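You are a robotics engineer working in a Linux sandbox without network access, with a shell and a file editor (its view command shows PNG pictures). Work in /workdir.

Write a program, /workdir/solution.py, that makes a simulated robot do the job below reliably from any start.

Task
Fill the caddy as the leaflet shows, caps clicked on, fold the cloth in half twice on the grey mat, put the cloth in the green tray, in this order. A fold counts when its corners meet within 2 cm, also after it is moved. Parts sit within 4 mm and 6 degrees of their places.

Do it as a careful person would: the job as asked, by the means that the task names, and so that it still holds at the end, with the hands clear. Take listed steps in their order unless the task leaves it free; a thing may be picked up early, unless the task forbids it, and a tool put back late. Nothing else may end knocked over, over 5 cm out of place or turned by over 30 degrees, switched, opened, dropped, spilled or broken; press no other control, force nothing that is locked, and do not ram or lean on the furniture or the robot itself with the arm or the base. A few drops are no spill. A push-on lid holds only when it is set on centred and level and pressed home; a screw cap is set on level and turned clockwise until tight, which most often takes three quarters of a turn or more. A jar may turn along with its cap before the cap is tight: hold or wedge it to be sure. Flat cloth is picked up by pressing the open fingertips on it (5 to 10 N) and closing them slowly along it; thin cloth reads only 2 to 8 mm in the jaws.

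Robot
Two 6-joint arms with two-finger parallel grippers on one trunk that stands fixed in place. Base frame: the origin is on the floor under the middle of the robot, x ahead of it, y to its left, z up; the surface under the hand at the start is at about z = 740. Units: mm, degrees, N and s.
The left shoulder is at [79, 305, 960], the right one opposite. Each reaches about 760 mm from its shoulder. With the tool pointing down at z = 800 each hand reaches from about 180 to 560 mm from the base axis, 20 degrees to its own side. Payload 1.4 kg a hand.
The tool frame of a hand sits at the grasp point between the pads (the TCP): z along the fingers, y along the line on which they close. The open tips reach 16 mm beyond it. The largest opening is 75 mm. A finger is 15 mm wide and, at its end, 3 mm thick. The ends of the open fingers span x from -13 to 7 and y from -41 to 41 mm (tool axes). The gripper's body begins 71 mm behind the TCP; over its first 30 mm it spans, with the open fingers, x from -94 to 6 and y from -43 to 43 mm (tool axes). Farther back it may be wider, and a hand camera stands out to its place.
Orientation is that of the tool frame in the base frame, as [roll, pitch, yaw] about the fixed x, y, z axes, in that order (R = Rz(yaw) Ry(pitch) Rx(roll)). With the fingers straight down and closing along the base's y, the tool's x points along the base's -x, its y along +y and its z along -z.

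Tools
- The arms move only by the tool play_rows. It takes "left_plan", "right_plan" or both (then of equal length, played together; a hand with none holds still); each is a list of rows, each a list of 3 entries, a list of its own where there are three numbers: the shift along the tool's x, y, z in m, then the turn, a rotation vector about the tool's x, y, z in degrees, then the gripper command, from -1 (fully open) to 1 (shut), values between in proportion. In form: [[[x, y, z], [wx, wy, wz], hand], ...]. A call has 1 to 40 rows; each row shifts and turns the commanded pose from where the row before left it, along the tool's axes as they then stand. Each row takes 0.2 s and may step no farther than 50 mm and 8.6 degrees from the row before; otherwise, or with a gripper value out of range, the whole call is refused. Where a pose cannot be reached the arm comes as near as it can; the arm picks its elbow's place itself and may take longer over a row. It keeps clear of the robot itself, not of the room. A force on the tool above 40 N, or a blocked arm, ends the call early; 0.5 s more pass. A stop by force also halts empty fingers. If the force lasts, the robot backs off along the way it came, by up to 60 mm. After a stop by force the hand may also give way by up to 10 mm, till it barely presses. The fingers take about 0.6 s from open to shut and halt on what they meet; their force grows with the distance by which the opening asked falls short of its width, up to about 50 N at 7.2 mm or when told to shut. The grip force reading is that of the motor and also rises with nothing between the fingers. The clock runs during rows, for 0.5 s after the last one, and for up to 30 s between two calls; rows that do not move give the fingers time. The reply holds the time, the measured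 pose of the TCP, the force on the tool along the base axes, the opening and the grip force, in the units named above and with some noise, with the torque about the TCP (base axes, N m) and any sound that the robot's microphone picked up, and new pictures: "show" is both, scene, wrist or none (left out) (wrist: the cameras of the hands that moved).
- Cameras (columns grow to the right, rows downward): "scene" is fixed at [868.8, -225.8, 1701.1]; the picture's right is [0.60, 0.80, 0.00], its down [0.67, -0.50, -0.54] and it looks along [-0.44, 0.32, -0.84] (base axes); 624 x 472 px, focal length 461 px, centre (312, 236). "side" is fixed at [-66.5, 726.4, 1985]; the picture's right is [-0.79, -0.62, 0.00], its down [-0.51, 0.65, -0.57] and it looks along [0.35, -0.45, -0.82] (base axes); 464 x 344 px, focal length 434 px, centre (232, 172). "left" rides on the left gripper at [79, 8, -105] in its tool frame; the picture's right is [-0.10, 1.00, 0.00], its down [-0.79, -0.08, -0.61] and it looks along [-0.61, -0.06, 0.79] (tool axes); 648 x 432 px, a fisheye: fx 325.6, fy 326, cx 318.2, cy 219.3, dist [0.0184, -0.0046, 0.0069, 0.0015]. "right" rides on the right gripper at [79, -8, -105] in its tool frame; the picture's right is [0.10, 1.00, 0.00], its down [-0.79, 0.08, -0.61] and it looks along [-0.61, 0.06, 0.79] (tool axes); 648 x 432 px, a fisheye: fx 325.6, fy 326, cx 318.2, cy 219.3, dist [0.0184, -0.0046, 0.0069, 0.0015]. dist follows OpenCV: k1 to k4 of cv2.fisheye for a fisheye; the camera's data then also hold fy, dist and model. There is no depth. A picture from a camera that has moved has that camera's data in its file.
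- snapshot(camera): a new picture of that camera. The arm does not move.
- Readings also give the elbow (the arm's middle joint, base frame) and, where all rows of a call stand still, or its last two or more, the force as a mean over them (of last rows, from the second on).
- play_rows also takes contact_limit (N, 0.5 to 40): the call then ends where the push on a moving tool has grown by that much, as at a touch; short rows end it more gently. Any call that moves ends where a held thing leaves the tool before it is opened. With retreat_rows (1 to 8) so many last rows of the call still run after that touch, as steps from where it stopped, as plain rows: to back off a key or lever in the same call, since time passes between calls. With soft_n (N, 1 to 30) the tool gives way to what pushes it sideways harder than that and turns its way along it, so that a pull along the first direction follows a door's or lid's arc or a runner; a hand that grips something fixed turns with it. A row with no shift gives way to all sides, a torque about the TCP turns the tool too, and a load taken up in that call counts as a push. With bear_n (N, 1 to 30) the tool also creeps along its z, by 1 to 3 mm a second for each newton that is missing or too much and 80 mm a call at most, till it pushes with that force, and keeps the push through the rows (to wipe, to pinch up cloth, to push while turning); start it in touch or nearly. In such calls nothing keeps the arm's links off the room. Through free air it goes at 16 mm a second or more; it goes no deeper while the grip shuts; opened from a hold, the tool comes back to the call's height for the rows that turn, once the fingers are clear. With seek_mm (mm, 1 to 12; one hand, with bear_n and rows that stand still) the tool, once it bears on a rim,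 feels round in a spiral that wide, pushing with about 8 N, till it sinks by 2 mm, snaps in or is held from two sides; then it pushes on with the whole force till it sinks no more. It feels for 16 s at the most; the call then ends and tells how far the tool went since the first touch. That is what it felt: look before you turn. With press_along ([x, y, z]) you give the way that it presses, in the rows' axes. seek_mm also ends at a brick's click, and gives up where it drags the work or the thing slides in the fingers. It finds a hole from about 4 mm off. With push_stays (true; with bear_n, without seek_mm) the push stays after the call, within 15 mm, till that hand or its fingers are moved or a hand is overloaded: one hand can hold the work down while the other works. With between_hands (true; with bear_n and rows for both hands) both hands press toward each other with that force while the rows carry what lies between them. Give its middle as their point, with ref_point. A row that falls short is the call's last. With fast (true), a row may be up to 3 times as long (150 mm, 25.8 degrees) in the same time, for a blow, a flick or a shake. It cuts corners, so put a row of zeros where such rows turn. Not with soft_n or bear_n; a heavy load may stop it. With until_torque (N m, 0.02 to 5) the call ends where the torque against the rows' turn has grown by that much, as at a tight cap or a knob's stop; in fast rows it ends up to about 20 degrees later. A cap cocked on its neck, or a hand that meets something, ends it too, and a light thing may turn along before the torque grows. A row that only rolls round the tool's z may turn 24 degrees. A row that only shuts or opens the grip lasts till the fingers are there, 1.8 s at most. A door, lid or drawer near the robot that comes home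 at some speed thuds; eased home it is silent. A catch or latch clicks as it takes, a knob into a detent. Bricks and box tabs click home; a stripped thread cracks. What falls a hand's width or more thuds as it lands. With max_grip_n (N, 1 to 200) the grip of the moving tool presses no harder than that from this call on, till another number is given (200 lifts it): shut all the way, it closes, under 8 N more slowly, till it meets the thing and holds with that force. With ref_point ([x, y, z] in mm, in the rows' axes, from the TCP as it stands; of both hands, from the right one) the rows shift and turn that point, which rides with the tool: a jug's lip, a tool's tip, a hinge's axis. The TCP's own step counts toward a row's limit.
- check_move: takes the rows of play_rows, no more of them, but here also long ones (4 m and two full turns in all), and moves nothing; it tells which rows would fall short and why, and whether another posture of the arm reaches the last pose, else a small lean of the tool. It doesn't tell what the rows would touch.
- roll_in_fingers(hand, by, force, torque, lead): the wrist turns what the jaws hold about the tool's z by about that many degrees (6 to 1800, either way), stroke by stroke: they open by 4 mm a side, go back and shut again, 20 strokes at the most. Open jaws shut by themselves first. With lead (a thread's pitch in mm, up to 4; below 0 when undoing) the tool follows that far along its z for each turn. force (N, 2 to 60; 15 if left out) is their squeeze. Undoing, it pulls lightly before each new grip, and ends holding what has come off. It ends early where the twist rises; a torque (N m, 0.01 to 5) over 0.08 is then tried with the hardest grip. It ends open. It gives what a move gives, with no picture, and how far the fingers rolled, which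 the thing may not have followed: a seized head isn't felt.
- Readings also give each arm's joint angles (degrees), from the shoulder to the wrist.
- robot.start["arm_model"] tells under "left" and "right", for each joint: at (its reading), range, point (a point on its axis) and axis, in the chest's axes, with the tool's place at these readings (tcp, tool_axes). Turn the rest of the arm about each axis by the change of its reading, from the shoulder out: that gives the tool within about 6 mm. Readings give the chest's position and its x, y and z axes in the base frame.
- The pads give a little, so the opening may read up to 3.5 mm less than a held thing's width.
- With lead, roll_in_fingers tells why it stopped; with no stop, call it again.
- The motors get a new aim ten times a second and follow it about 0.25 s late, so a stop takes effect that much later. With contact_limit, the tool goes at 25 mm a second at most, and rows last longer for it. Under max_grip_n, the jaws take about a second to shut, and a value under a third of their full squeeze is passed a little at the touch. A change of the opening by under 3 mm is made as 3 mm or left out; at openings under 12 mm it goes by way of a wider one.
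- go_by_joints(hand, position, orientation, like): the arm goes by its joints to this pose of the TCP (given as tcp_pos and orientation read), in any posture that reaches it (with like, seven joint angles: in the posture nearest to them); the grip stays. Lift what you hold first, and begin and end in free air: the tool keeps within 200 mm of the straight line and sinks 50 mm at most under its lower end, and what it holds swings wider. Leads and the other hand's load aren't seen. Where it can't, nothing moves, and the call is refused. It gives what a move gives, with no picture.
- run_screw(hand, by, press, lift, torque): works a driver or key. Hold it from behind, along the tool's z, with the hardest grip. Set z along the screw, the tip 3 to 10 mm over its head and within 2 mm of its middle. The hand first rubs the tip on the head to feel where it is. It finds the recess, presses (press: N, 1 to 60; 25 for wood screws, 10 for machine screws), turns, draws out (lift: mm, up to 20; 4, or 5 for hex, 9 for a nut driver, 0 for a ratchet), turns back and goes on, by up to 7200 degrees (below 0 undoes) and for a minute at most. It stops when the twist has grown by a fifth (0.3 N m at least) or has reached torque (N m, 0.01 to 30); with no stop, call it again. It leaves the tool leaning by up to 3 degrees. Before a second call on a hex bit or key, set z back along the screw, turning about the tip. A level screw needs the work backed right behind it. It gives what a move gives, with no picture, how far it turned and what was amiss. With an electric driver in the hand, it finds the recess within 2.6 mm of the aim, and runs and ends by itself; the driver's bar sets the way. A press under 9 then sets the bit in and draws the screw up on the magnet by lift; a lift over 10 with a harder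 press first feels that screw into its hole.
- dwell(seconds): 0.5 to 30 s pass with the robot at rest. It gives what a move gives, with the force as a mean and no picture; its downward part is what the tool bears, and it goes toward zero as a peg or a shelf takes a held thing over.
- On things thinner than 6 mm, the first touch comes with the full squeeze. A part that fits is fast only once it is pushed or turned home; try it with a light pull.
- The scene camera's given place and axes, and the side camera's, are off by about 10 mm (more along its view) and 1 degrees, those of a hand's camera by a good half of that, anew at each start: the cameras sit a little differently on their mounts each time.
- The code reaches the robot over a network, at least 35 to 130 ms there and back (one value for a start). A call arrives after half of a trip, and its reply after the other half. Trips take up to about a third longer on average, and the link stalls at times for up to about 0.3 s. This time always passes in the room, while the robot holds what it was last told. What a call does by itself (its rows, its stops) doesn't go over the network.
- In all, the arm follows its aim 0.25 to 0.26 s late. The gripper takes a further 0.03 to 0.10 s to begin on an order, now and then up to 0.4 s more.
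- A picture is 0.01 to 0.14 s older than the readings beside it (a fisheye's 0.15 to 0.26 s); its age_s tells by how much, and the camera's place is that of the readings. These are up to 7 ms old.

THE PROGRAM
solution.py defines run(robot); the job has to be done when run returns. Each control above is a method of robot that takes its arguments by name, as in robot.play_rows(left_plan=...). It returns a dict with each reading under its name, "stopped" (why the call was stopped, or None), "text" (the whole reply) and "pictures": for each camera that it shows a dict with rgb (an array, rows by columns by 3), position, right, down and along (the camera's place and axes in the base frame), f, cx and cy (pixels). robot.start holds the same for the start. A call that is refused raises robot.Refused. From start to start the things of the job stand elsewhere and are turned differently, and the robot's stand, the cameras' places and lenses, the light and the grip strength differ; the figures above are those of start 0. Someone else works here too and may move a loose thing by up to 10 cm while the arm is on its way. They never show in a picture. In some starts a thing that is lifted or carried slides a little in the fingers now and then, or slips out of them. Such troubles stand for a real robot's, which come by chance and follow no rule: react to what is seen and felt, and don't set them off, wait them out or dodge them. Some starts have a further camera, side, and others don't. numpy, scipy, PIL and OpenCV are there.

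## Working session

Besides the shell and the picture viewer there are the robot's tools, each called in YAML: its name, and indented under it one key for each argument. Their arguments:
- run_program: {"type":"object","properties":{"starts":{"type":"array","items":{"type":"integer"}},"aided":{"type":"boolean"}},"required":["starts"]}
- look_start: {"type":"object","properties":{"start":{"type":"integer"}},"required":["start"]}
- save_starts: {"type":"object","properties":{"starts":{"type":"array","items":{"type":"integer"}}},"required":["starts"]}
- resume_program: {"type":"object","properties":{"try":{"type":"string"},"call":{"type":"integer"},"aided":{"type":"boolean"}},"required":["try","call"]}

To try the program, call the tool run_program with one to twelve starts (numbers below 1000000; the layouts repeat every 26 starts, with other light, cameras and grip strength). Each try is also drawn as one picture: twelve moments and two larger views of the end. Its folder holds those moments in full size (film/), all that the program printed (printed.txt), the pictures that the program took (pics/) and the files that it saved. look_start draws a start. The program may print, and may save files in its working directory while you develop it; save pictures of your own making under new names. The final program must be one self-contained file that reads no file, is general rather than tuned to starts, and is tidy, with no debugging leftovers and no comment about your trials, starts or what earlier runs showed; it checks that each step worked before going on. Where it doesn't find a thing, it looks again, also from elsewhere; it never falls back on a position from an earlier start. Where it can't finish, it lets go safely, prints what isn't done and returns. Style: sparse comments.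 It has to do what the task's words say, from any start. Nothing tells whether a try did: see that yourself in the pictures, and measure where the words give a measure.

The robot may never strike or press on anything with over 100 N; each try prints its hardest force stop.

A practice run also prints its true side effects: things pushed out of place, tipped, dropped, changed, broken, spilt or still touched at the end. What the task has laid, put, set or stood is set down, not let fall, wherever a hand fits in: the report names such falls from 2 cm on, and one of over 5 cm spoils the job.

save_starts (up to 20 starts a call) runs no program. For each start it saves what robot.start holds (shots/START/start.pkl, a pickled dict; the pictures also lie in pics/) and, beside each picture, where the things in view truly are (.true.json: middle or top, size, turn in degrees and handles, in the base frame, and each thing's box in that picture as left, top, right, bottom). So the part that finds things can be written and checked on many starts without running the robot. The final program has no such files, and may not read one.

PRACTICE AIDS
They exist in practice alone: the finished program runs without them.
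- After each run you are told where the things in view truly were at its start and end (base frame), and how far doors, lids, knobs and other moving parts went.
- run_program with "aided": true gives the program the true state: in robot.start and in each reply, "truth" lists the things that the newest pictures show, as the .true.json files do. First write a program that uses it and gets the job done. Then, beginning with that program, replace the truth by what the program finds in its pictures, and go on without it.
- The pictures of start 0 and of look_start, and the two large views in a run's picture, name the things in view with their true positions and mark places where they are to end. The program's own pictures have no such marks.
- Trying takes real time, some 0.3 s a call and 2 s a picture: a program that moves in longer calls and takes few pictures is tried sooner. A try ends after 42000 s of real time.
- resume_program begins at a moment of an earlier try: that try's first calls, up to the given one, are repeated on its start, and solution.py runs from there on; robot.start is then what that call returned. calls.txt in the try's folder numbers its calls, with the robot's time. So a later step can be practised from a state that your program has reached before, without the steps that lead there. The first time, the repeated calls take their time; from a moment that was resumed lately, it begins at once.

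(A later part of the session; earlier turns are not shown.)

```bash
cd /workdir && cat > t179.py <<'E'
import pickle,sys,re,numpy as np
from scipy.spatial.transform import Rotation as Rot
np.set_printoptions(suppress=True,precision=0,linewidth=200)
for d in sys.argv[1:]:
    L=[re.sub(r' +',' ',l).strip() for l in open(f'runs/{d}/out.txt',errors='ignore')]
    i=[k for k,l in enumerate(L) if l.startswith('FOLD_ONCE')][0]; L=L[i:]
    e=[l for l in L if l.startswith('end ')][0].split(); side,a=e[1],int(e[2]); b=int([l for l in L if l.startswith('raised')][0].split()[1])
    f=open(f'runs/{d}/log.pkl','rb'); C0=None; print('==',d,side)
    while True:
        try: n,name,kw,r=pickle.load(f)
        except EOFError: break
        if a<=n<=b and 'left_tcp_pos' in r:
            T={t['name']:t for t in r.get('truth') or []}; C=np.array(T['cloth']['own_corners'],float)
            if C0 is None:
                C0=C; ac=C[2]-C[3]; ac[2]=0; ac/=np.linalg.norm(ac); ah=np.cross([0,0,1],ac); way=(ac-ah)/2**.5; F=np.array([way,np.cross([0,0,1],way),[0,0,1]])
            R=Rot.from_euler('xyz',r[side+'_orientation'],degrees=True).as_matrix(); tip=np.array(r[side+'_tcp_pos'])+16*R[:,2]
            print(n,len(kw.get(side+'_plan',[])),'tip',F@(tip-C0[3]),'F',F@r[side+'_ft_force'],'w %.1f'%r[side+'_grip_width'],'c3',F@(C[3]-C0[3]),'c0',F@(C[0]-C0[3]),'dc1',(F@(C[1]-C0[1]))[:2],'dc2',(F@(C[2]-C0[2]))[:2])
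E
python3 t179.py 191_start1041 191_start1000 191_start1009
```

```text
== 191_start1041 right
215 1 tip [10.  6. 44.] F [ 3. -1. -0.] w 41.7 c3 [0. 0. 0.] c0 [7. 5. 2.] dc1 [0. 0.] dc2 [0. 0.]
216 2 tip [16.  3. 13.] F [ 6. -3.  0.] w 41.7 c3 [0. 0. 0.] c0 [7. 5. 2.] dc1 [0. 0.] dc2 [0. 0.]
217 1 tip [14.  3. 14.] F [11. -5.  1.] w 41.7 c3 [0. 0. 0.] c0 [7. 5. 2.] dc1 [0. 0.] dc2 [0. 0.]
218 1 tip [16.  3. 11.] F [-3.  1. -0.] w 41.7 c3 [0. 0. 0.] c0 [7. 5. 2.] dc1 [0. 0.] dc2 [0. 0.]
219 1 tip [12.  6. 17.] F [-12.   5.  -2.] w 41.7 c3 [0. 0. 0.] c0 [7. 5. 2.] dc1 [0. 0.] dc2 [0. 0.]
220 1 tip [13.  2. 11.] F [-4.  2. -1.] w 41.7 c3 [0. 0. 0.] c0 [7. 5. 2.] dc1 [0. 0.] dc2 [0. 0.]
221 1 tip [13.  1.  3.] F [10. -4.  1.] w 41.7 c3 [0. 0. 0.] c0 [7. 5. 5.] dc1 [0. 0.] dc2 [0. 0.]
222 3 tip [16.  3.  2.] F [ 7. -5.  4.] w 41.7 c3 [0. 0. 0.] c0 [8. 5. 6.] dc1 [0. 0.] dc2 [0. 0.]
223 10 tip [36.  2.  2.] F [-4.  2.  4.] w 3.1 c3 [33. -1.  0.] c0 [32.  6. 19.] dc1 [-16.  -3.] dc2 [0. 0.]
224 3 tip [34. -0.  4.] F [ 8. -3.  1.] w 3.1 c3 [33. -0.  1.] c0 [32.  6. 19.] dc1 [-16.  -3.] dc2 [0. 0.]
225 6 tip [54.  2. 62.] F [-5.  4.  0.] w 3.1 c3 [53. -1. 60.] c0 [53.  8. 77.] dc1 [-16.  -3.] dc2 [0. 0.]
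226 1 tip [54.  2. 62.] F [-3.  2.  1.] w 3.1 c3 [53. -1. 60.] c0 [53.  8. 77.] dc1 [-16.  -3.] dc2 [0. 0.]
== 191_start1000 left
108 1 tip [13.  2. 44.] F [ 1. -2.  0.] w 41.0 c3 [0. 0. 0.] c0 [4. 2. 2.] dc1 [0. 0.] dc2 [0. 0.]
109 2 tip [15. -0. 14.] F [ 4. -7.  2.] w 41.0 c3 [0. 0. 0.] c0 [4. 2. 2.] dc1 [0. 0.] dc2 [0. 0.]
110 1 tip [14.  1. 12.] F [ 2. -3.  0.] w 41.0 c3 [0. 0. 0.] c0 [4. 2. 2.] dc1 [0. 0.] dc2 [0. 0.]
111 1 tip [16.  1.  2.] F [ 5. -8.  2.] w 41.0 c3 [0. 0. 0.] c0 [5. 2. 8.] dc1 [0. 0.] dc2 [0. 0.]
112 3 tip [17.  1.  1.] F [-2.  1.  4.] w 41.0 c3 [0. 0. 0.] c0 [5. 2. 8.] dc1 [0. 0.] dc2 [0. 0.]
113 10 tip [34.  1.  2.] F [-4.  0.  5.] w 2.2 c3 [30.  2.  8.] c0 [29. 11. 20.] dc1 [-10.  -5.] dc2 [0. 0.]
114 3 tip [32.  1.  3.] F [-1.  1.  1.] w 2.2 c3 [29.  1.  8.] c0 [29. 11. 20.] dc1 [-10.  -5.] dc2 [0. 0.]
115 6 tip [53.  1. 61.] F [-4.  9. -0.] w 2.2 c3 [52. -1. 66.] c0 [53.  9. 78.] dc1 [-12.  -5.] dc2 [0. 0.]
116 1 tip [53.  1. 61.] F [-1.  1. -0.] w 2.2 c3 [52. -0. 66.] c0 [53.  9. 78.] dc1 [-13.  -6.] dc2 [0. 0.]
== 191_start1009 left
68 1 tip [20.  9. 41.] F [-1.  0.  1.] w 41.1 c3 [0. 0. 0.] c0 [11.  2.  2.] dc1 [0. 0.] dc2 [0. 0.]
69 2 tip [22.  4. 12.] F [ 2. -6.  2.] w 41.1 c3 [0. 0. 0.] c0 [11.  2.  2.] dc1 [0. 0.] dc2 [0. 0.]
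70 1 tip [19.  6. 10.] F [ 1. -4.  0.] w 41.1 c3 [0. 0. 0.] c0 [11.  2.  2.] dc1 [0. 0.] dc2 [0. 0.]
71 1 tip [18.  7.  1.] F [-2.  8.  0.] w 41.1 c3 [0. 0. 0.] c0 [11.  2.  3.] dc1 [0. 0.] dc2 [0. 0.]
72 3 tip [22.  7. -0.] F [-1. -1.  3.] w 41.1 c3 [0. 0. 0.] c0 [11.  2.  3.] dc1 [0. 0.] dc2 [0. 0.]
73 10 tip [41.  8.  1.] F [-2.  1.  4.] w 2.7 c3 [31.  1.  6.] c0 [32.  2.  7.] dc1 [-1.  0.] dc2 [0. 0.]
74 3 tip [39.  7.  4.] F [ 2. -8.  2.] w 2.7 c3 [31.  1.  8.] c0 [32.  2.  9.] dc1 [-1.  0.] dc2 [0. 0.]
75 6 tip [60.  7. 61.] F [-1.  4.  0.] w 2.7 c3 [52. -0. 65.] c0 [52. -0. 65.] dc1 [-1.  0.] dc2 [0. 0.]
76 1 tip [60.  7. 61.] F [-0.  2. -0.] w 2.7 c3 [52. -0. 65.] c0 [52. -0. 65.] dc1 [-1.  0.] dc2 [0. 0.]
```

```bash
cd /workdir && cat dev/cgo.py; sed -n 1,200p dev/dbg.py | cut -c1-220 | head -70; cat dev/full.py | head -30; ls dev; grep -n checkpoint runs/191_start10{41,00,15,67,06}/out.txt
```

```text
def run(robot):
    robot = Rec(robot); t0 = time.time(); S = os.getcwd().split('start')[-1].split('_')[0]; f = '/workdir/tmp/cal/%s.pkl' % S
    try:
        pick_variant(); THICK.update(K('thick', {})); PRESS.update(K('press', {}))
        if robot.start['clock'] > 1: b = restore(Folder, robot); b.__dict__.setdefault('snaps', 0)
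        elif os.path.exists(f):
            b = Folder.__new__(Folder); b.__dict__.update(undump(f, robot)); b.__dict__.setdefault('snaps', 0)
            for a in b.arms: a.lead[:] = 0; a.grip = -1.; a.read(robot.start); a.order = a.q.copy()
            b.park(b.right); b.park(b.left)
        else: b = Folder(robot); b.calibrate(); dump(b.__dict__, f)
        if not b.things:
            b.furnish()
            if b.bottle.pose.p[1] < b.mat.p[1] + 275 or S == "5": b.find(b.caddy); b.place(b.bottle); b.park(b.left); b.park(b.right); log('CLEARED')
        b.fixtures[0] = box(-2000, 2000, -2000, 2000, 0, TABLE + 22); stage = getattr(b, 'stage', 0)
        for k, name in enumerate(K('steps', ['fold_once', 'fold_again', 'stow'])):
            if k < stage: continue
            getattr(b, name)(); b.park(b.left); b.park(b.right); b.shot(name); b.tell(name.upper()); b.stage = k + 1; checkpoint(b, name.replace('_', '-'))
    except Stuck as e: log('STUCK', e, *[f.name for f in traceback.extract_tb(e.__traceback__)][2:])
    except Exception: print(traceback.format_exc()[-300:]); log(traceback.format_exc())
    print('calls', robot.n, 'real %.0f' % (time.time() - t0))
TRUE_NAME = {'caddy': 'marker caddy', 'eraser': 'board eraser', 'bottle': 'board spray bottle'}
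TRUE_MID = {id(CADDY): 23, id(ERASER): 15.5, id(BOTTLE): 58, id(MARKER): 64, id(CAP): 20, id(TRAY): 4}
def _true(self, thing):
    T = self.robot.truth; t = T.get(TRUE_NAME.get(thing.name, thing.name.replace(' cap', ' marker cap'))); m = T.get('grey mat')
    if t is None or m is None: return None
    return (self.mat * flat(m['top'][0], m['top'][1], MAT).inv()).carry(np.array([t.get('centre') or t['top']], float))[0], t
def _note(self, tag, thing, pose, score=0):
    t = _true(self, thing); c = (pose * Pose(TRUE_MID[id(thing.shape)] * UP)).p
    log('   ', tag, thing.name, '%.2f' % score, 'moved', c - (thing.pose * Pose(TRUE_MID[id(thing.shape)] * UP)).p, *(('err', c - t[0], 'tilt', t[1].get('tilt')) if t else ()))
def _crop(self, view, spot, tag):
    cv2.imwrite('c_%03d_%s.jpg' % (self.robot.n, tag), view.rgb[..., ::-1])
def _desc(self, st):
    q = st.arm.joints(st.tool); return '%s tilt %.0f q5 %.0f q6 %.0f' % (st.arm.side, np.degrees(np.arccos(-st.tool.R[2, 2])), q[4], q[5])
def _shot(self, tag, cam='scene'):
    r = self.robot.snapshot(camera=cam); cv2.imwrite('s_%03d_%s.png' % (self.robot.n, tag), r['pictures'][cam]['rgb'][..., ::-1])
Motion.note, Motion.crop, Motion.desc, Motion.shot, Motion.true = _note, _crop, _desc, _shot, _true
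Motion.mark = lambda self, tag: checkpoint(self, tag.replace(' ', '-'))
_look, _states = Motion.look, []
def _logged_look(self, arm):
    v = _look(self, arm)
    if not _states: _states.append(open('states.pkl', 'wb'))
    pickle.dump((self.robot.n, arm.side, [(a.q, a.opening, a.held and a.held.name, a.hold and (a.hold.p, a.hold.R)) for a in self.arms],
                 {t.name: (t.pose.p, t.pose.R, t.base and t.base.name) for t in self.things if t.pose}, self.robot.truth.get('cloth')), _states[0]); _states[0].flush()
    return v
Motion.look = _logged_look
Lens.level = 170.
def run(robot):
    robot = Rec(robot); t0 = time.time()
    try:
        pick_variant()
        b = restore(Job, robot) if robot.start['clock'] > 1 else Job(robot); stage = getattr(b, 'step', 0)
        for k, name in enumerate(K('steps', ['survey', 'fill', 'fold_once', 'fold_again', 'stow'])):
            if k < stage: continue
            getattr(b, name)(); b.clear_off(); b.shot(name); b.step = k + 1
            if k > 1: b.tell(name.upper())
            checkpoint(b, name.replace('_', '-'))
    except Stuck as e: log('STUCK', e, *[f.name for f in traceback.extract_tb(e.__traceback__)][1:]); print('STUCK', e); b.give_up()
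    except Exception: print(traceback.format_exc()[-300:]); log(traceback.format_exc())
    print('calls', robot.n, 'real %.0f' % (time.time() - t0))
ax.py
bo.py
cd1.py
cd2.py
cdbg.py
cgo.py
cl.py
cl1.py
cl10.py
cl11.py
cl12.py
cl13.py
cl14.py
cl2.py
cl3.py
cl4.py
cl5.py
cl6.py
cl7.py
cl8.py
cl9.py
cm.py
ctl1.py
dbg.py
f2.py
fallback134.txt
fallback179.txt
fallback188.txt
final188.txt
fl.py
full.py
go.py
le.py
ls.py
np.py
old10_cloth.txt
old11_cloth.txt
old12_cloth.txt
old12_pinch.txt
old13_c_arm.txt
old13_f_things.txt
old13_i_plan.txt
old13_j_hands.txt
old13_k_caddy.txt
old13_l_pinch.txt
old13_m_cloth.txt
old14_f_things.txt
old14_g_motion.txt
old14_i_plan.txt
old14_j_hands.txt
old14_l_pinch.txt
old14_m_cloth.txt
old15_g_motion.txt
old15_l_pinch.txt
old15_m_cloth.txt
old16_l_pinch.txt
old16_m_cloth.txt
old17_l_pinch.txt
old17_m_cloth.txt
old18_l_pinch.txt
old18_m_cloth.txt
old19_l_pinch.txt
old19_m_cloth.txt
old20_a_kin.txt
old20_b_shapes.txt
old20_c_arm.txt
old20_d_view.txt
old20_e_calib.txt
old20_f_things.txt
old20_g_motion.txt
old20_h_survey.txt
old20_i_plan.txt
old20_j_hands.txt
old20_k_caddy.txt
old20_l_pinch.txt
old20_m_cloth.txt
old20_n_run.txt
old21_d_view.txt
old21_f_things.txt
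old21_i_plan.txt
old21_j_hands.txt
old21_k_caddy.txt
old21_l_pinch.txt
old21_m_cloth.txt
old22_h_survey.txt
old22_j_hands.txt
old22_k_caddy.txt
old22_l_pinch.txt
old22_m_cloth.txt
old23_a_kin.txt
old23_b_shapes.txt
old23_c_arm.txt
old23_d_view.txt
old23_e_calib.txt
old23_f_things.txt
old23_g_motion.txt
old23_h_survey.txt
old23_i_plan.txt
old23_j_hands.txt
old23_k_caddy.txt
old23_l_pinch.txt
old23_m_cloth.txt
old23_n_run.txt
old2_l_pinch.txt
old2_m_cloth.txt
old3_l_pinch.txt
old3_m_cloth.txt
old4_l_pinch.txt
old4_m_cloth.txt
old5_l.txt
old5_m.txt
old6_cloth.txt
old6_pinch.txt
old7_cloth.txt
old7_pinch.txt
old8_cloth.txt
old8_pinch.txt
old9_cloth.txt
old_m_cloth.txt
ph.py
probe.py
pw.py
rec.py
sc.py
sl.py
sl2.py
sm.py
sp.py
st1.py
st2.py
st3.py
st4.py
surv.py
survey1.py
tw.py
wk.py
runs/191_start1041/out.txt:70:checkpoint 212 fold-once
runs/191_start1041/out.txt:96:checkpoint 299 fold-again
runs/191_start1041/out.txt:119:checkpoint 357 stow
runs/191_start1000/out.txt:63:checkpoint 105 fold-once
runs/191_start1000/out.txt:85:checkpoint 165 fold-again
runs/191_start1015/out.txt:66:checkpoint 133 fold-once
runs/191_start1015/out.txt:88:checkpoint 194 fold-again
runs/191_start1015/out.txt:116:checkpoint 287 stow
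runs/191_start1067/out.txt:63:checkpoint 208 fold-once
runs/191_start1067/out.txt:87:checkpoint 286 fold-again
runs/191_start1067/out.txt:117:checkpoint 369 stow
runs/191_start1006/out.txt:62:checkpoint 96 fold-once
runs/191_start1006/out.txt:88:checkpoint 179 fold-again
runs/191_start1006/out.txt:110:checkpoint 249 stow
```

```bash
cd /workdir && grep -n -A12 "def restore" dev/rec.py | cut -c1-220
```

```text
48:def restore(cls, robot):
49-    st = robot.start; best = None
50-    for f in sorted(glob.glob('/workdir/runs/' + open('/workdir/tmp/from').read().strip() + '*/ck_*.pkl')):
51-        if abs(float(f[:-4].split('_')[-1]) - st['clock']) > 15: continue
52-        d = undump(f, robot)
53-        miss = sum(np.abs(a.q - joints_of(st, a.side)).max() for a in d['arms']) + abs(float(f[:-4].split('_')[-1]) - st['clock']) - 9 * (os.path.exists('/workdir/tmp/from') and '/' + open('/workdir/tmp/from').read().
54-        if best is None or miss <= best[0]: best = miss, f, d
55-    b = cls.__new__(cls); b.__dict__.update(best[2]); robot.n = int(os.path.basename(best[1]).split('_')[1]); log('restored', best[1], best[0])
56-    return b
```

```bash
cd /workdir && cat > tmp/e.py <<'E'
from ed import *
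f='src/l_pinch.py'
sub(f,'''        with suppress(Slipped):
            self.play({arm: arm.order + changes[1:]}, [arm.grip] + [jaw(width) for width in widths[1:-1]])
''','''        if K('stepwise', 0) and layers > 1: return self.stepwise(arm, way, widths, changes)  # dev
        with suppress(Slipped):
            self.play({arm: arm.order + changes[1:]}, [arm.grip] + [jaw(width) for width in widths[1:-1]])
''')
sub('src/m_cloth.py',"""            self.tell('raised', None, view)  # dev
""","""            self.tell('raised', None, view)  # dev
            if K('stop', 0): raise Stuck('stop')  # dev
""")
E
PYTHONPATH=. python3 tmp/e.py; cat >> dev/cdbg.py <<'E'
def _stepwise(self, arm, way, widths, changes):
    C0, order, F = self.corners(), arm.order, np.array([way, np.cross(UP, way), UP])
    for w, c in zip(widths[1:], changes[1:]):
        with suppress(Slipped): self.play({arm: [order + c] * 2}, [arm.grip, jaw(w)])
        C = self.corners(); log('   step %.0f w %.1f' % (w, arm.opening), 'pin', (F @ (self.tip(arm) + way * arm.opening / 2 - C0[3])).round(), 'c3', (F @ (C[3] - C0[3])).round(), 'c0', (F @ (C[0] - C0[3])).round(), 'dc1', (F @ (C[1] - C0[1]))[:2].round())
        cv2.imwrite('v_%03d_step.jpg' % self.robot.n, self.look(arm).rgb[..., ::-1])
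    return self.clinch(arm)
Motion.stepwise = _stepwise
E
./var.sh 191_start1041 "[dict(stepwise=1,stop=1)]" dbg cdbg cgo
```

```text
(no output)
```

resume_program:
  try: "191_start1041"
  call: 212
  aided: true

```text
start 1041: the program ran to its end; ended at 466 s after 29 calls; force stops 0; side effects: wb cloth is still touched; picture: runs/192_start1041/film.png
truly, at the start (base frame, mm): marker caddy middle [689.0, 77.0, 763.0], turned -174.0 degrees; black marker middle [473.0, 147.0, 755.0], turned -90.0 degrees; blue marker middle [473.0, 235.0, 755.0], turned -90.0 degrees; red marker middle [473.0, 105.0, 755.0], turned -90.0 degrees; green marker middle [473.0, 191.0, 755.0], turned -90.0 degrees; board eraser middle [657.0, 225.0, 755.0], turned -103.0 degrees; board spray bottle middle [375.0, -120.0, 798.0], turned -109.0 degrees; black marker cap middle [454.0, 25.0, 750.0], turned 161.0 degrees; blue marker cap middle [392.0, -14.0, 750.0], turned -91.0 degrees; red marker cap middle [631.0, -65.0, 752.0], turned -139.0 degrees; green marker cap middle [362.0, 231.0, 750.0], turned 118.0 degrees; cloth middle [613.0, -254.0, 744.0], its own corners [[433.0, -133.0, 743.0], [491.0, -433.0, 743.0], [792.0, -370.0, 741.0], [738.0, -86.0, 743.0]], 99% lying open; grey mat top [584.0, -255.0, 742.0], turned -90.0 degrees; tray top [654.0, -588.0, 744.0], turned -84.0 degrees
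truly, at the end (base frame, mm): marker caddy middle [689.0, 77.0, 763.0], turned -174.0 degrees; black marker middle [473.0, 147.0, 755.0], turned -90.0 degrees; blue marker middle [473.0, 235.0, 755.0], turned -90.0 degrees; red marker middle [473.0, 105.0, 755.0], turned -90.0 degrees; green marker middle [473.0, 191.0, 755.0], turned -90.0 degrees; board eraser middle [657.0, 225.0, 755.0], turned -103.0 degrees; board spray bottle middle [627.0, 91.0, 804.0], turned -67.0 degrees; black marker cap middle [454.0, 25.0, 750.0], turned 161.0 degrees; blue marker cap middle [392.0, -14.0, 750.0], turned -91.0 degrees; red marker cap middle [634.0, -64.0, 752.0], turned 21.0 degrees; green marker cap middle [362.0, 231.0, 750.0], turned 118.0 degrees; cloth middle [469.0, -271.0, 754.0], its own corners [[509.0, -166.0, 824.0], [531.0, -420.0, 745.0], [535.0, -426.0, 743.0], [503.0, -159.0, 803.0]], 47% lying open; grey mat top [584.0, -255.0, 742.0], turned -90.0 degrees; tray top [654.0, -588.0, 744.0], turned -84.0 degrees; leaflet middle [946.0, -95.0, 873.0], turned -92.0 degrees
calls 241 real 98
```

```bash
cd /workdir && cat runs/192_start1041/out.txt | sed 's/  */ /g' | cut -c1-130; ./cv.sh 4 '192_start1041/v_*step*' 
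```

```text
VARIANT {'stepwise': 1, 'stop': 1}
restored /workdir/runs/191_start1041/ck_212_fold-once_418.5.pkl -8.646575981430834
end right 215 c3 -36, 136, 1| -2, -8, 2| -10, -1, 2| 300 307 top 14 41.4 41.7 err 0.1,0.8
 pin [30. -6.] [38. -2.]
 step 38 w 37.8 pin [37. 4. 1.] c3 [0. 0. 0.] c0 [6. 4. 4.] dc1 [0. 0.]
 step 34 w 33.9 pin [36. 4. 1.] c3 [1. 0. 0.] c0 [6. 3. 8.] dc1 [0. 0.]
 step 29 w 27.2 pin [35. 3. 1.] c3 [8. 0. 0.] c0 [8. 3. 7.] dc1 [-1. -0.]
 step 25 w 24.4 pin [37. 4. 1.] c3 [13. -0. 0.] c0 [13. 3. 10.] dc1 [-1. -0.]
 step 21 w 19.3 pin [39. 3. 1.] c3 [20. -0. 0.] c0 [18. 2. 13.] dc1 [-1. -0.]
 step 17 w 17.4 pin [45. 3. 1.] c3 [30. 0. 0.] c0 [27. 5. 21.] dc1 [-1. -0.]
 step 13 w 11.5 pin [43. 3. 1.] c3 [33. 0. 0.] c0 [39. 7. 22.] dc1 [-1. -0.]
 step 0 w 3.4 pin [44. 4. 2.] c3 [40. 1. 2.] c0 [38. 6. 23.] dc1 [-4. -0.]
 step 0 w 3.4 pin [44. 4. 2.] c3 [40. 1. 2.] c0 [38. 6. 23.] dc1 [-4. -0.]
 step 0 w 3.4 pin [44. 4. 2.] c3 [40. 1. 2.] c0 [38. 6. 23.] dc1 [-4. -0.]
scooped 239 c3 -66, 108, 5| 6, -3, 22| -7, 3, 2| 274 280 top 27 41.4 3.4 
raised 241 c3 -81, 96, 61| 6, -7, 21| -4, 6, 2| 267 276 top 82 41.4 3.4 
STUCK stop
```

View /workdir/tmp/a.png

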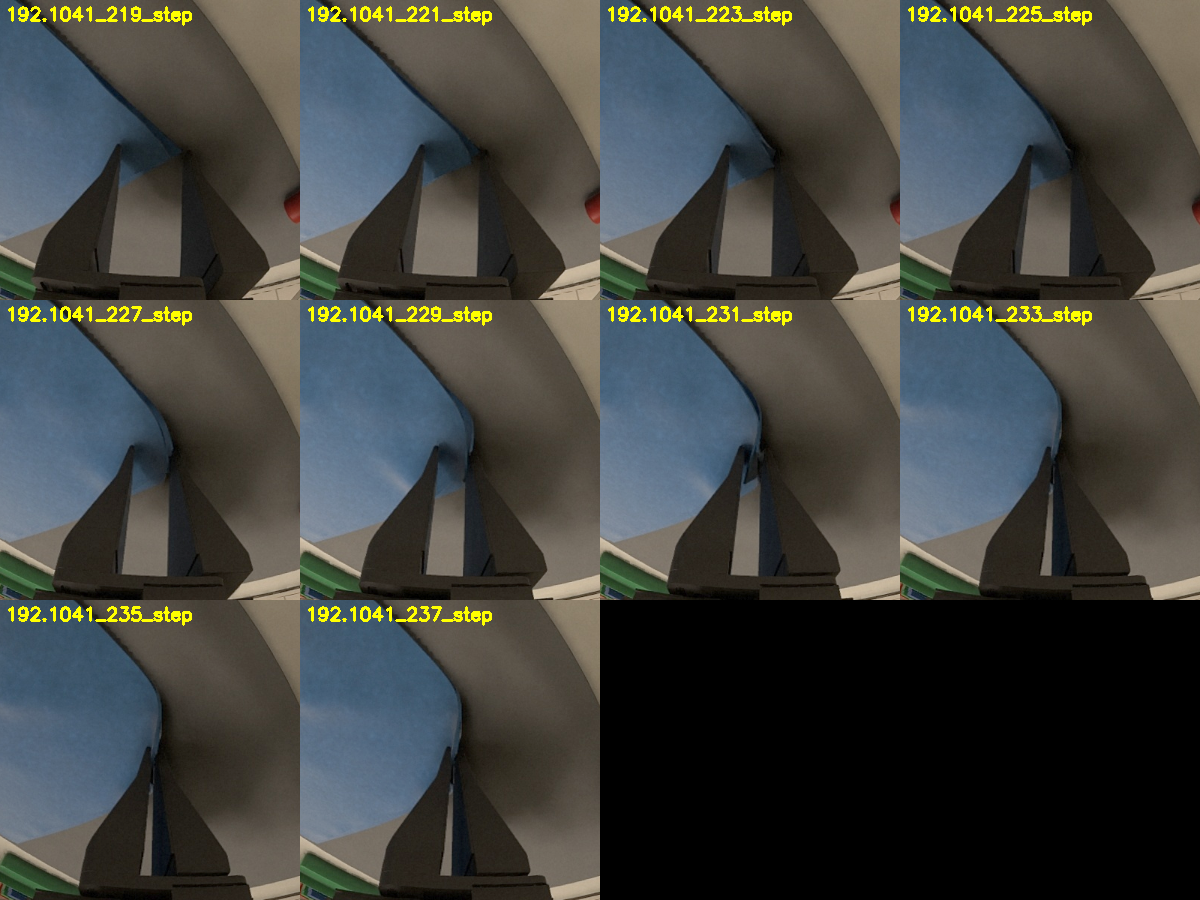

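```bash
cd /workdir && cat > t180.py <<'E'
import sys,glob,re,numpy as np
rows=[]
for r in sys.argv[1:]:
  for d in sorted(glob.glob(f'runs/{r}_start*')):
    try: L=[re.sub(r' +',' ',l).strip() for l in open(d+'/out.txt',errors='ignore')]
    except: continue
    s=int(d.split('start')[1].split('_')[0]); n=re.search(r"'n': '?(\w+)",' '.join(L[:3])); n=n[1] if n else ''
    P=lambda l:[np.array(p.split(','),float) for p in l.split('|')[1:4] if p.count(',')==2]
    k=[k for k,l in enumerate(L) if l.startswith('scooped')]
    if len(k)!=1: continue
    k=k[0]; e=[l for l in L[:k] if l.startswith('end ')][-1]; p=L[k-1].split(); ra=[l for l in L[k:] if l.startswith('raised')][0]
    if len(P(e))<2: continue
    f2=[l for l in L[k:] if l.startswith('FOLD_AGAIN') and 'SPREAD' in l]; laid=[l for l in L[k:] if l.startswith('laid')]; end=[l for l in L if 'SPREAD' in l]
    S=lambda l:int(re.search(r'SPREAD (\d+) xy (\d+)',l)[2])
    w=lambda l:(P(l)[1]-P(e)[1])[:2]@[.707,.707]
    rows.append((w(ra),'%s %s.%-4d L%-2d %s%-2s z %4s %4s slid %4s w %s drag %3.0f %3.0f %3s r %3d,%3d,%3d F2 %s E %s'%(n,r,s,s%26,p[1][0],p[3],p[5],p[6],p[-3],p[-1],w(L[k]),w(ra),'%.0f'%w(laid[0]) if laid else '',*P(ra)[0],S(f2[0]) if f2 else '',S(end[-1]) if end else ''),S(f2[0]) if f2 else 99))
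rows.sort()
for r in rows:
    if r[0]>4.5 or len(rows)<16: print(r[1])
lo=[r[2] for r in rows if r[0]<=4.5]; print(len(rows),'low-drag F2',sorted(lo))
E
python3 t180.py 174 175 176 177 178 180 181 182 183 184 185 186 187 189 190 191
```

```text
A 186.1015 L1  r18 z -1.1  1.9 slid  2.9 w 2.5 drag   5   5   4 r   6, -7, 19 F2 9 E 11
H 190.1023 L9  l9  z -0.3  2.6 slid -0.5 w 2.8 drag   5   5   5 r   1, -1,  0 F2 5 E 8
T 187.1030 L16 r8  z -1.4  1.8 slid  3.3 w 2.6 drag   5   5   4 r  -2,  2,  4 F2 14 E 16
 191.1004 L16 r7  z -1.3  1.8 slid -1.3 w 2.9 drag   6   6   5 r  -5,  6,  6 F2 11 E 8
H 190.1009 L21 l10 z -1.0  2.0 slid -1.0 w 2.7 drag   6   6   4 r   0, -2,  2 F2 5 E 5
T 187.1034 L20 l9  z -0.5  2.2 slid -1.2 w 2.5 drag   0   6  15 r   1, -1, 11 F2 34 E 31
 191.1015 L1  r11 z -0.6  2.7 slid  7.1 w 3.2 drag   1   6   8 r   8, -8, 17 F2 20 E 103
 189.143  L13 l10 z -0.4  2.7 slid  0.1 w 2.8 drag   5   7   9 r   4, -5,  6 F2 10 E 4
A 186.1008 L20 l10 z -0.3  2.7 slid -0.1 w 2.2 drag   8   8   6 r  -1,  0,  0 F2 8 E 8
T 187.1060 L20 l10 z -0.5  2.4 slid -0.6 w 2.2 drag   7   9   9 r   4, -5,  9 F2 17 E 15
H 190.1086 L20 l10 z -0.4  2.4 slid -0.2 w 2.2 drag   8  10  12 r  -1,  0, -1 F2 19 E 11
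T 187.1046 L6  l10 z  0.1  3.2 slid -0.2 w 2.4 drag   9  11  11 r   0,  0,  0 F2 15 E 18
H 190.1060 L20 l10 z -0.8  2.0 slid  0.6 w 3.3 drag   8  11  12 r   2, -3,  6 F2 10 E 8
 191.1000 L12 l10 z -1.1  2.0 slid -2.0 w 2.2 drag  10  12  18 r   7, -6, 12 F2 56 E 42
 189.144  L14 l10 z -0.2  2.7 slid -0.7 w 2.7 drag  13  13  13 r   0,  0,  3 F2 18 E 270
 191.1041 L1  r10 z -1.1  2.1 slid  1.1 w 3.1 drag  16  16  14 r   6, -7, 17 F2 35 E 18
53 low-drag F2 [2, 4, 5, 5, 5, 6, 6, 6, 6, 7, 7, 7, 7, 9, 9, 10, 10, 10, 10, 10, 11, 12, 12, 12, 13, 13, 13, 13, 14, 14, 15, 15, 16, 18, 19, 22, 29]
```

```bash
cd /workdir && cat > tmp/e.py <<'E'
from ed import *
f='src/l_pinch.py'
sub(f,'''        widths, tool = np.r_[np.linspace(arm.opening, 13, int(arm.opening / 5)), 0, 0, 0], arm.tool()
''','''        lead = K('lead', 1) if layers > 1 else 1
        widths, tool = np.r_[np.linspace(arm.opening, 13, int(arm.opening / 5)), np.zeros(2 + lead)], arm.tool()
''')
sub(f,"[arm.grip] + [jaw(width) for width in widths[1:-1]])","[arm.grip] * lead + [jaw(width) for width in widths[1:-lead]])")
E
PYTHONPATH=. python3 tmp/e.py; ./var.sh 191_start "[dict(n='a',lead=1,stop=1),dict(n='b',lead=3,stop=1),dict(n='a',lead=1,stop=1),dict(n='b',lead=3,stop=1)]" dbg cdbg cgo; grep -n STIFFNESS src/*.py | head -2
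```

```text
src/c_arm.py:4:STIFFNESS = np.radians([80e3, 80e3, 80e3, 10e3, 10e3, 10e3])
src/g_motion.py:98:        give = np.degrees(force @ arm.levers(point)) / STIFFNESS
```

resume_program:
  try: "191_start1041"
  call: 212
  aided: true

```text
start 1041: the program ran to its end; ended at 443 s after 12 calls; force stops 0; side effects: wb cloth is still touched; picture: runs/193_start1041/film.png
truly, at the start (base frame, mm): marker caddy middle [689.0, 77.0, 763.0], turned -174.0 degrees; black marker middle [473.0, 147.0, 755.0], turned -90.0 degrees; blue marker middle [473.0, 235.0, 755.0], turned -90.0 degrees; red marker middle [473.0, 105.0, 755.0], turned -90.0 degrees; green marker middle [473.0, 191.0, 755.0], turned -90.0 degrees; board eraser middle [657.0, 225.0, 755.0], turned -103.0 degrees; board spray bottle middle [375.0, -120.0, 798.0], turned -109.0 degrees; black marker cap middle [454.0, 25.0, 750.0], turned 161.0 degrees; blue marker cap middle [392.0, -14.0, 750.0], turned -91.0 degrees; red marker cap middle [631.0, -65.0, 752.0], turned -139.0 degrees; green marker cap middle [362.0, 231.0, 750.0], turned 118.0 degrees; cloth middle [613.0, -254.0, 744.0], its own corners [[433.0, -133.0, 743.0], [491.0, -433.0, 743.0], [792.0, -370.0, 741.0], [738.0, -86.0, 743.0]], 99% lying open; grey mat top [584.0, -255.0, 742.0], turned -90.0 degrees; tray top [654.0, -588.0, 744.0], turned -84.0 degrees
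truly, at the end (base frame, mm): marker caddy middle [689.0, 77.0, 763.0], turned -174.0 degrees; black marker middle [473.0, 147.0, 755.0], turned -90.0 degrees; blue marker middle [473.0, 235.0, 755.0], turned -90.0 degrees; red marker middle [473.0, 105.0, 755.0], turned -90.0 degrees; green marker middle [473.0, 191.0, 755.0], turned -90.0 degrees; board eraser middle [657.0, 225.0, 755.0], turned -103.0 degrees; board spray bottle middle [627.0, 91.0, 804.0], turned -67.0 degrees; black marker cap middle [454.0, 25.0, 750.0], turned 161.0 degrees; blue marker cap middle [392.0, -14.0, 750.0], turned -91.0 degrees; red marker cap middle [634.0, -64.0, 752.0], turned 21.0 degrees; green marker cap middle [362.0, 231.0, 750.0], turned 118.0 degrees; cloth middle [467.0, -271.0, 751.0], its own corners [[511.0, -161.0, 817.0], [530.0, -421.0, 745.0], [535.0, -426.0, 743.0], [506.0, -154.0, 800.0]], 49% lying open; grey mat top [584.0, -255.0, 742.0], turned -90.0 degrees; tray top [654.0, -588.0, 744.0], turned -84.0 degrees; leaflet middle [946.0, -95.0, 873.0], turned -92.0 degrees
calls 224 real 44
```

resume_program:
  try: "191_start1041"
  call: 212
  aided: true

```text
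start 1041: the program ran to its end; ended at 444 s after 11 calls; force stops 0; side effects: wb cloth is still touched; picture: runs/194_start1041/film.png
truly, at the start (base frame, mm): marker caddy middle [689.0, 77.0, 763.0], turned -174.0 degrees; black marker middle [473.0, 147.0, 755.0], turned -90.0 degrees; blue marker middle [473.0, 235.0, 755.0], turned -90.0 degrees; red marker middle [473.0, 105.0, 755.0], turned -90.0 degrees; green marker middle [473.0, 191.0, 755.0], turned -90.0 degrees; board eraser middle [657.0, 225.0, 755.0], turned -103.0 degrees; board spray bottle middle [375.0, -120.0, 798.0], turned -109.0 degrees; black marker cap middle [454.0, 25.0, 750.0], turned 161.0 degrees; blue marker cap middle [392.0, -14.0, 750.0], turned -91.0 degrees; red marker cap middle [631.0, -65.0, 752.0], turned -139.0 degrees; green marker cap middle [362.0, 231.0, 750.0], turned 118.0 degrees; cloth middle [613.0, -254.0, 744.0], its own corners [[433.0, -133.0, 743.0], [491.0, -433.0, 743.0], [792.0, -370.0, 741.0], [738.0, -86.0, 743.0]], 99% lying open; grey mat top [584.0, -255.0, 742.0], turned -90.0 degrees; tray top [654.0, -588.0, 744.0], turned -84.0 degrees
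truly, at the end (base frame, mm): marker caddy middle [689.0, 77.0, 763.0], turned -174.0 degrees; black marker middle [473.0, 147.0, 755.0], turned -90.0 degrees; blue marker middle [473.0, 235.0, 755.0], turned -90.0 degrees; red marker middle [473.0, 105.0, 755.0], turned -90.0 degrees; green marker middle [473.0, 191.0, 755.0], turned -90.0 degrees; board eraser middle [657.0, 225.0, 755.0], turned -103.0 degrees; board spray bottle middle [627.0, 91.0, 804.0], turned -67.0 degrees; black marker cap middle [454.0, 25.0, 750.0], turned 161.0 degrees; blue marker cap middle [392.0, -14.0, 750.0], turned -91.0 degrees; red marker cap middle [634.0, -64.0, 752.0], turned 21.0 degrees; green marker cap middle [362.0, 231.0, 750.0], turned 118.0 degrees; cloth middle [469.0, -272.0, 751.0], its own corners [[506.0, -157.0, 814.0], [528.0, -423.0, 745.0], [535.0, -426.0, 743.0], [507.0, -157.0, 801.0]], 48% lying open; grey mat top [584.0, -255.0, 742.0], turned -90.0 degrees; tray top [654.0, -588.0, 744.0], turned -84.0 degrees; leaflet middle [946.0, -95.0, 873.0], turned -92.0 degrees
calls 223 real 37
```

resume_program:
  try: "191_start1000"
  call: 105
  aided: true

```text
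start 1000: the program ran to its end; ended at 240 s after 13 calls; force stops 0; side effects: wb cloth is still touched; picture: runs/195_start1000/film.png
truly, at the start (base frame, mm): marker caddy middle [571.0, 362.0, 763.0], turned -6.0 degrees; black marker middle [423.0, 497.0, 755.0], turned -90.0 degrees; blue marker middle [423.0, 585.0, 755.0], turned -90.0 degrees; red marker middle [423.0, 455.0, 755.0], turned -90.0 degrees; green marker middle [423.0, 541.0, 755.0], turned -90.0 degrees; board eraser middle [563.0, 501.0, 755.0], turned -7.0 degrees; board spray bottle middle [325.0, 233.0, 798.0], turned 72.0 degrees; black marker cap middle [327.0, 352.0, 750.0], turned 163.0 degrees; blue marker cap middle [429.0, 307.0, 750.0], turned -158.0 degrees; red marker cap middle [325.0, 452.0, 750.0], turned -124.0 degrees; green marker cap middle [723.0, 469.0, 750.0], turned -174.0 degrees; cloth middle [534.0, 95.0, 744.0], its own corners [[363.0, 227.0, 743.0], [400.0, -76.0, 743.0], [705.0, -32.0, 743.0], [670.0, 253.0, 743.0]], 99% lying open; grey mat top [534.0, 95.0, 742.0], turned -90.0 degrees; tray top [695.0, -223.0, 744.0], turned -107.0 degrees
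truly, at the end (base frame, mm): marker caddy middle [571.0, 362.0, 763.0], turned -6.0 degrees; black marker middle [423.0, 497.0, 755.0], turned -90.0 degrees; blue marker middle [423.0, 585.0, 755.0], turned -90.0 degrees; red marker middle [423.0, 455.0, 755.0], turned -90.0 degrees; green marker middle [423.0, 541.0, 755.0], turned -90.0 degrees; board eraser middle [563.0, 501.0, 755.0], turned -7.0 degrees; board spray bottle middle [628.0, 335.0, 804.0], turned 19.0 degrees; black marker cap middle [327.0, 352.0, 750.0], turned 163.0 degrees; blue marker cap middle [429.0, 307.0, 750.0], turned -158.0 degrees; red marker cap middle [325.0, 452.0, 750.0], turned -124.0 degrees; green marker cap middle [723.0, 469.0, 750.0], turned -174.0 degrees; cloth middle [449.0, 107.0, 752.0], its own corners [[483.0, 216.0, 819.0], [535.0, -14.0, 754.0], [535.0, -44.0, 743.0], [476.0, 223.0, 810.0]], 48% lying open; grey mat top [534.0, 95.0, 742.0], turned -90.0 degrees; tray top [695.0, -223.0, 744.0], turned -107.0 degrees; leaflet middle [883.0, 323.0, 873.0], turned -96.0 degrees
calls 118 real 35
```

resume_program:
  try: "191_start1000"
  call: 105
  aided: true

```text
start 1000: the program ran to its end; ended at 247 s after 14 calls; force stops 0; side effects: wb cloth is still touched; picture: runs/196_start1000/film.png
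truly, at the start (base frame, mm): marker caddy middle [571.0, 362.0, 763.0], turned -6.0 degrees; black marker middle [423.0, 497.0, 755.0], turned -90.0 degrees; blue marker middle [423.0, 585.0, 755.0], turned -90.0 degrees; red marker middle [423.0, 455.0, 755.0], turned -90.0 degrees; green marker middle [423.0, 541.0, 755.0], turned -90.0 degrees; board eraser middle [563.0, 501.0, 755.0], turned -7.0 degrees; board spray bottle middle [325.0, 233.0, 798.0], turned 72.0 degrees; black marker cap middle [327.0, 352.0, 750.0], turned 163.0 degrees; blue marker cap middle [429.0, 307.0, 750.0], turned -158.0 degrees; red marker cap middle [325.0, 452.0, 750.0], turned -124.0 degrees; green marker cap middle [723.0, 469.0, 750.0], turned -174.0 degrees; cloth middle [534.0, 95.0, 744.0], its own corners [[363.0, 227.0, 743.0], [400.0, -76.0, 743.0], [705.0, -32.0, 743.0], [670.0, 253.0, 743.0]], 99% lying open; grey mat top [534.0, 95.0, 742.0], turned -90.0 degrees; tray top [695.0, -223.0, 744.0], turned -107.0 degrees
truly, at the end (base frame, mm): marker caddy middle [571.0, 362.0, 763.0], turned -6.0 degrees; black marker middle [423.0, 497.0, 755.0], turned -90.0 degrees; blue marker middle [423.0, 585.0, 755.0], turned -90.0 degrees; red marker middle [423.0, 455.0, 755.0], turned -90.0 degrees; green marker middle [423.0, 541.0, 755.0], turned -90.0 degrees; board eraser middle [563.0, 501.0, 755.0], turned -7.0 degrees; board spray bottle middle [628.0, 335.0, 804.0], turned 19.0 degrees; black marker cap middle [327.0, 352.0, 750.0], turned 163.0 degrees; blue marker cap middle [429.0, 307.0, 750.0], turned -158.0 degrees; red marker cap middle [325.0, 452.0, 750.0], turned -124.0 degrees; green marker cap middle [723.0, 469.0, 750.0], turned -174.0 degrees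; cloth middle [449.0, 105.0, 752.0], its own corners [[485.0, 216.0, 817.0], [534.0, -25.0, 754.0], [535.0, -44.0, 743.0], [476.0, 224.0, 807.0]], 48% lying open; grey mat top [534.0, 95.0, 742.0], turned -90.0 degrees; tray top [695.0, -223.0, 744.0], turned -107.0 degrees; leaflet middle [883.0, 323.0, 873.0], turned -96.0 degrees
calls 119 real 56
```

```bash
cd /workdir && python3 t180.py 193 194 195 196
```

```text
b 194.1041 L1  r10 z -0.4  2.7 slid  5.3 w 3.4 drag   5   5     r  -1,  0, 13 F2  E 
a 193.1041 L1  r11 z -1.2  2.0 slid  3.1 w 3.4 drag   7   8     r   5, -7, 17 F2  E 
b 196.1000 L12 l10 z -0.8  2.1 slid -1.7 w 3.6 drag   5  10     r   9, -8, 10 F2  E 
a 195.1000 L12 l10 z -1.3  1.8 slid -0.2 w 2.4 drag  18  18     r   7, -7,  9 F2  E 
4 low-drag F2 []
```

```bash
cd /workdir && ./var.sh 191_start "[dict(n='c',lead=5,stop=1),dict(n='c',lead=5,stop=1),dict(n='d',lead=3,stop=1,thick={2:1.9})]" dbg cdbg cgo
```

```text
(no output)
```

resume_program:
  try: "191_start1041"
  call: 212
  aided: true

```text
start 1041: the program ran to its end; ended at 443 s after 10 calls; force stops 0; side effects: wb cloth is still touched; picture: runs/197_start1041/film.png
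truly, at the start (base frame, mm): marker caddy middle [689.0, 77.0, 763.0], turned -174.0 degrees; black marker middle [473.0, 147.0, 755.0], turned -90.0 degrees; blue marker middle [473.0, 235.0, 755.0], turned -90.0 degrees; red marker middle [473.0, 105.0, 755.0], turned -90.0 degrees; green marker middle [473.0, 191.0, 755.0], turned -90.0 degrees; board eraser middle [657.0, 225.0, 755.0], turned -103.0 degrees; board spray bottle middle [375.0, -120.0, 798.0], turned -109.0 degrees; black marker cap middle [454.0, 25.0, 750.0], turned 161.0 degrees; blue marker cap middle [392.0, -14.0, 750.0], turned -91.0 degrees; red marker cap middle [631.0, -65.0, 752.0], turned -139.0 degrees; green marker cap middle [362.0, 231.0, 750.0], turned 118.0 degrees; cloth middle [613.0, -254.0, 744.0], its own corners [[433.0, -133.0, 743.0], [491.0, -433.0, 743.0], [792.0, -370.0, 741.0], [738.0, -86.0, 743.0]], 99% lying open; grey mat top [584.0, -255.0, 742.0], turned -90.0 degrees; tray top [654.0, -588.0, 744.0], turned -84.0 degrees
truly, at the end (base frame, mm): marker caddy middle [689.0, 77.0, 763.0], turned -174.0 degrees; black marker middle [473.0, 147.0, 755.0], turned -90.0 degrees; blue marker middle [473.0, 235.0, 755.0], turned -90.0 degrees; red marker middle [473.0, 105.0, 755.0], turned -90.0 degrees; green marker middle [473.0, 191.0, 755.0], turned -90.0 degrees; board eraser middle [657.0, 225.0, 755.0], turned -103.0 degrees; board spray bottle middle [627.0, 91.0, 804.0], turned -67.0 degrees; black marker cap middle [454.0, 25.0, 750.0], turned 161.0 degrees; blue marker cap middle [392.0, -14.0, 750.0], turned -91.0 degrees; red marker cap middle [634.0, -64.0, 752.0], turned 21.0 degrees; green marker cap middle [362.0, 231.0, 750.0], turned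 118.0 degrees; cloth middle [467.0, -272.0, 754.0], its own corners [[508.0, -169.0, 824.0], [527.0, -423.0, 745.0], [535.0, -426.0, 743.0], [500.0, -159.0, 803.0]], 47% lying open; grey mat top [584.0, -255.0, 742.0], turned -90.0 degrees; tray top [654.0, -588.0, 744.0], turned -84.0 degrees; leaflet middle [946.0, -95.0, 873.0], turned -92.0 degrees
calls 222 real 40
```

resume_program:
  try: "191_start1000"
  call: 105
  aided: true

```text
start 1000: the program ran to its end; ended at 245 s after 11 calls; force stops 0; side effects: wb cloth is still touched; picture: runs/198_start1000/film.png
truly, at the start (base frame, mm): marker caddy middle [571.0, 362.0, 763.0], turned -6.0 degrees; black marker middle [423.0, 497.0, 755.0], turned -90.0 degrees; blue marker middle [423.0, 585.0, 755.0], turned -90.0 degrees; red marker middle [423.0, 455.0, 755.0], turned -90.0 degrees; green marker middle [423.0, 541.0, 755.0], turned -90.0 degrees; board eraser middle [563.0, 501.0, 755.0], turned -7.0 degrees; board spray bottle middle [325.0, 233.0, 798.0], turned 72.0 degrees; black marker cap middle [327.0, 352.0, 750.0], turned 163.0 degrees; blue marker cap middle [429.0, 307.0, 750.0], turned -158.0 degrees; red marker cap middle [325.0, 452.0, 750.0], turned -124.0 degrees; green marker cap middle [723.0, 469.0, 750.0], turned -174.0 degrees; cloth middle [534.0, 95.0, 744.0], its own corners [[363.0, 227.0, 743.0], [400.0, -76.0, 743.0], [705.0, -32.0, 743.0], [670.0, 253.0, 743.0]], 99% lying open; grey mat top [534.0, 95.0, 742.0], turned -90.0 degrees; tray top [695.0, -223.0, 744.0], turned -107.0 degrees
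truly, at the end (base frame, mm): marker caddy middle [571.0, 362.0, 763.0], turned -6.0 degrees; black marker middle [423.0, 497.0, 755.0], turned -90.0 degrees; blue marker middle [423.0, 585.0, 755.0], turned -90.0 degrees; red marker middle [423.0, 455.0, 755.0], turned -90.0 degrees; green marker middle [423.0, 541.0, 755.0], turned -90.0 degrees; board eraser middle [563.0, 501.0, 755.0], turned -7.0 degrees; board spray bottle middle [628.0, 335.0, 804.0], turned 19.0 degrees; black marker cap middle [327.0, 352.0, 750.0], turned 163.0 degrees; blue marker cap middle [429.0, 307.0, 750.0], turned -158.0 degrees; red marker cap middle [325.0, 452.0, 750.0], turned -124.0 degrees; green marker cap middle [723.0, 469.0, 750.0], turned -174.0 degrees; cloth middle [449.0, 103.0, 752.0], its own corners [[479.0, 217.0, 818.0], [532.0, -32.0, 754.0], [535.0, -44.0, 743.0], [475.0, 222.0, 803.0]], 48% lying open; grey mat top [534.0, 95.0, 742.0], turned -90.0 degrees; tray top [695.0, -223.0, 744.0], turned -107.0 degrees; leaflet middle [883.0, 323.0, 873.0], turned -96.0 degrees
calls 116 real 52
```

resume_program:
  try: "191_start1000"
  call: 105
  aided: true

```text
start 1000: the program ran to its end; ended at 240 s after 12 calls; force stops 0; side effects: wb cloth is still touched; picture: runs/199_start1000/film.png
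truly, at the start (base frame, mm): marker caddy middle [571.0, 362.0, 763.0], turned -6.0 degrees; black marker middle [423.0, 497.0, 755.0], turned -90.0 degrees; blue marker middle [423.0, 585.0, 755.0], turned -90.0 degrees; red marker middle [423.0, 455.0, 755.0], turned -90.0 degrees; green marker middle [423.0, 541.0, 755.0], turned -90.0 degrees; board eraser middle [563.0, 501.0, 755.0], turned -7.0 degrees; board spray bottle middle [325.0, 233.0, 798.0], turned 72.0 degrees; black marker cap middle [327.0, 352.0, 750.0], turned 163.0 degrees; blue marker cap middle [429.0, 307.0, 750.0], turned -158.0 degrees; red marker cap middle [325.0, 452.0, 750.0], turned -124.0 degrees; green marker cap middle [723.0, 469.0, 750.0], turned -174.0 degrees; cloth middle [534.0, 95.0, 744.0], its own corners [[363.0, 227.0, 743.0], [400.0, -76.0, 743.0], [705.0, -32.0, 743.0], [670.0, 253.0, 743.0]], 99% lying open; grey mat top [534.0, 95.0, 742.0], turned -90.0 degrees; tray top [695.0, -223.0, 744.0], turned -107.0 degrees
truly, at the end (base frame, mm): marker caddy middle [571.0, 362.0, 763.0], turned -6.0 degrees; black marker middle [423.0, 497.0, 755.0], turned -90.0 degrees; blue marker middle [423.0, 585.0, 755.0], turned -90.0 degrees; red marker middle [423.0, 455.0, 755.0], turned -90.0 degrees; green marker middle [423.0, 541.0, 755.0], turned -90.0 degrees; board eraser middle [563.0, 501.0, 755.0], turned -7.0 degrees; board spray bottle middle [628.0, 335.0, 804.0], turned 19.0 degrees; black marker cap middle [327.0, 352.0, 750.0], turned 163.0 degrees; blue marker cap middle [429.0, 307.0, 750.0], turned -158.0 degrees; red marker cap middle [325.0, 452.0, 750.0], turned -124.0 degrees; green marker cap middle [723.0, 469.0, 750.0], turned -174.0 degrees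; cloth middle [449.0, 103.0, 751.0], its own corners [[481.0, 215.0, 818.0], [532.0, -33.0, 754.0], [535.0, -44.0, 743.0], [475.0, 221.0, 809.0]], 48% lying open; grey mat top [534.0, 95.0, 742.0], turned -90.0 degrees; tray top [695.0, -223.0, 744.0], turned -107.0 degrees; leaflet middle [883.0, 323.0, 873.0], turned -96.0 degrees
calls 117 real 33
```

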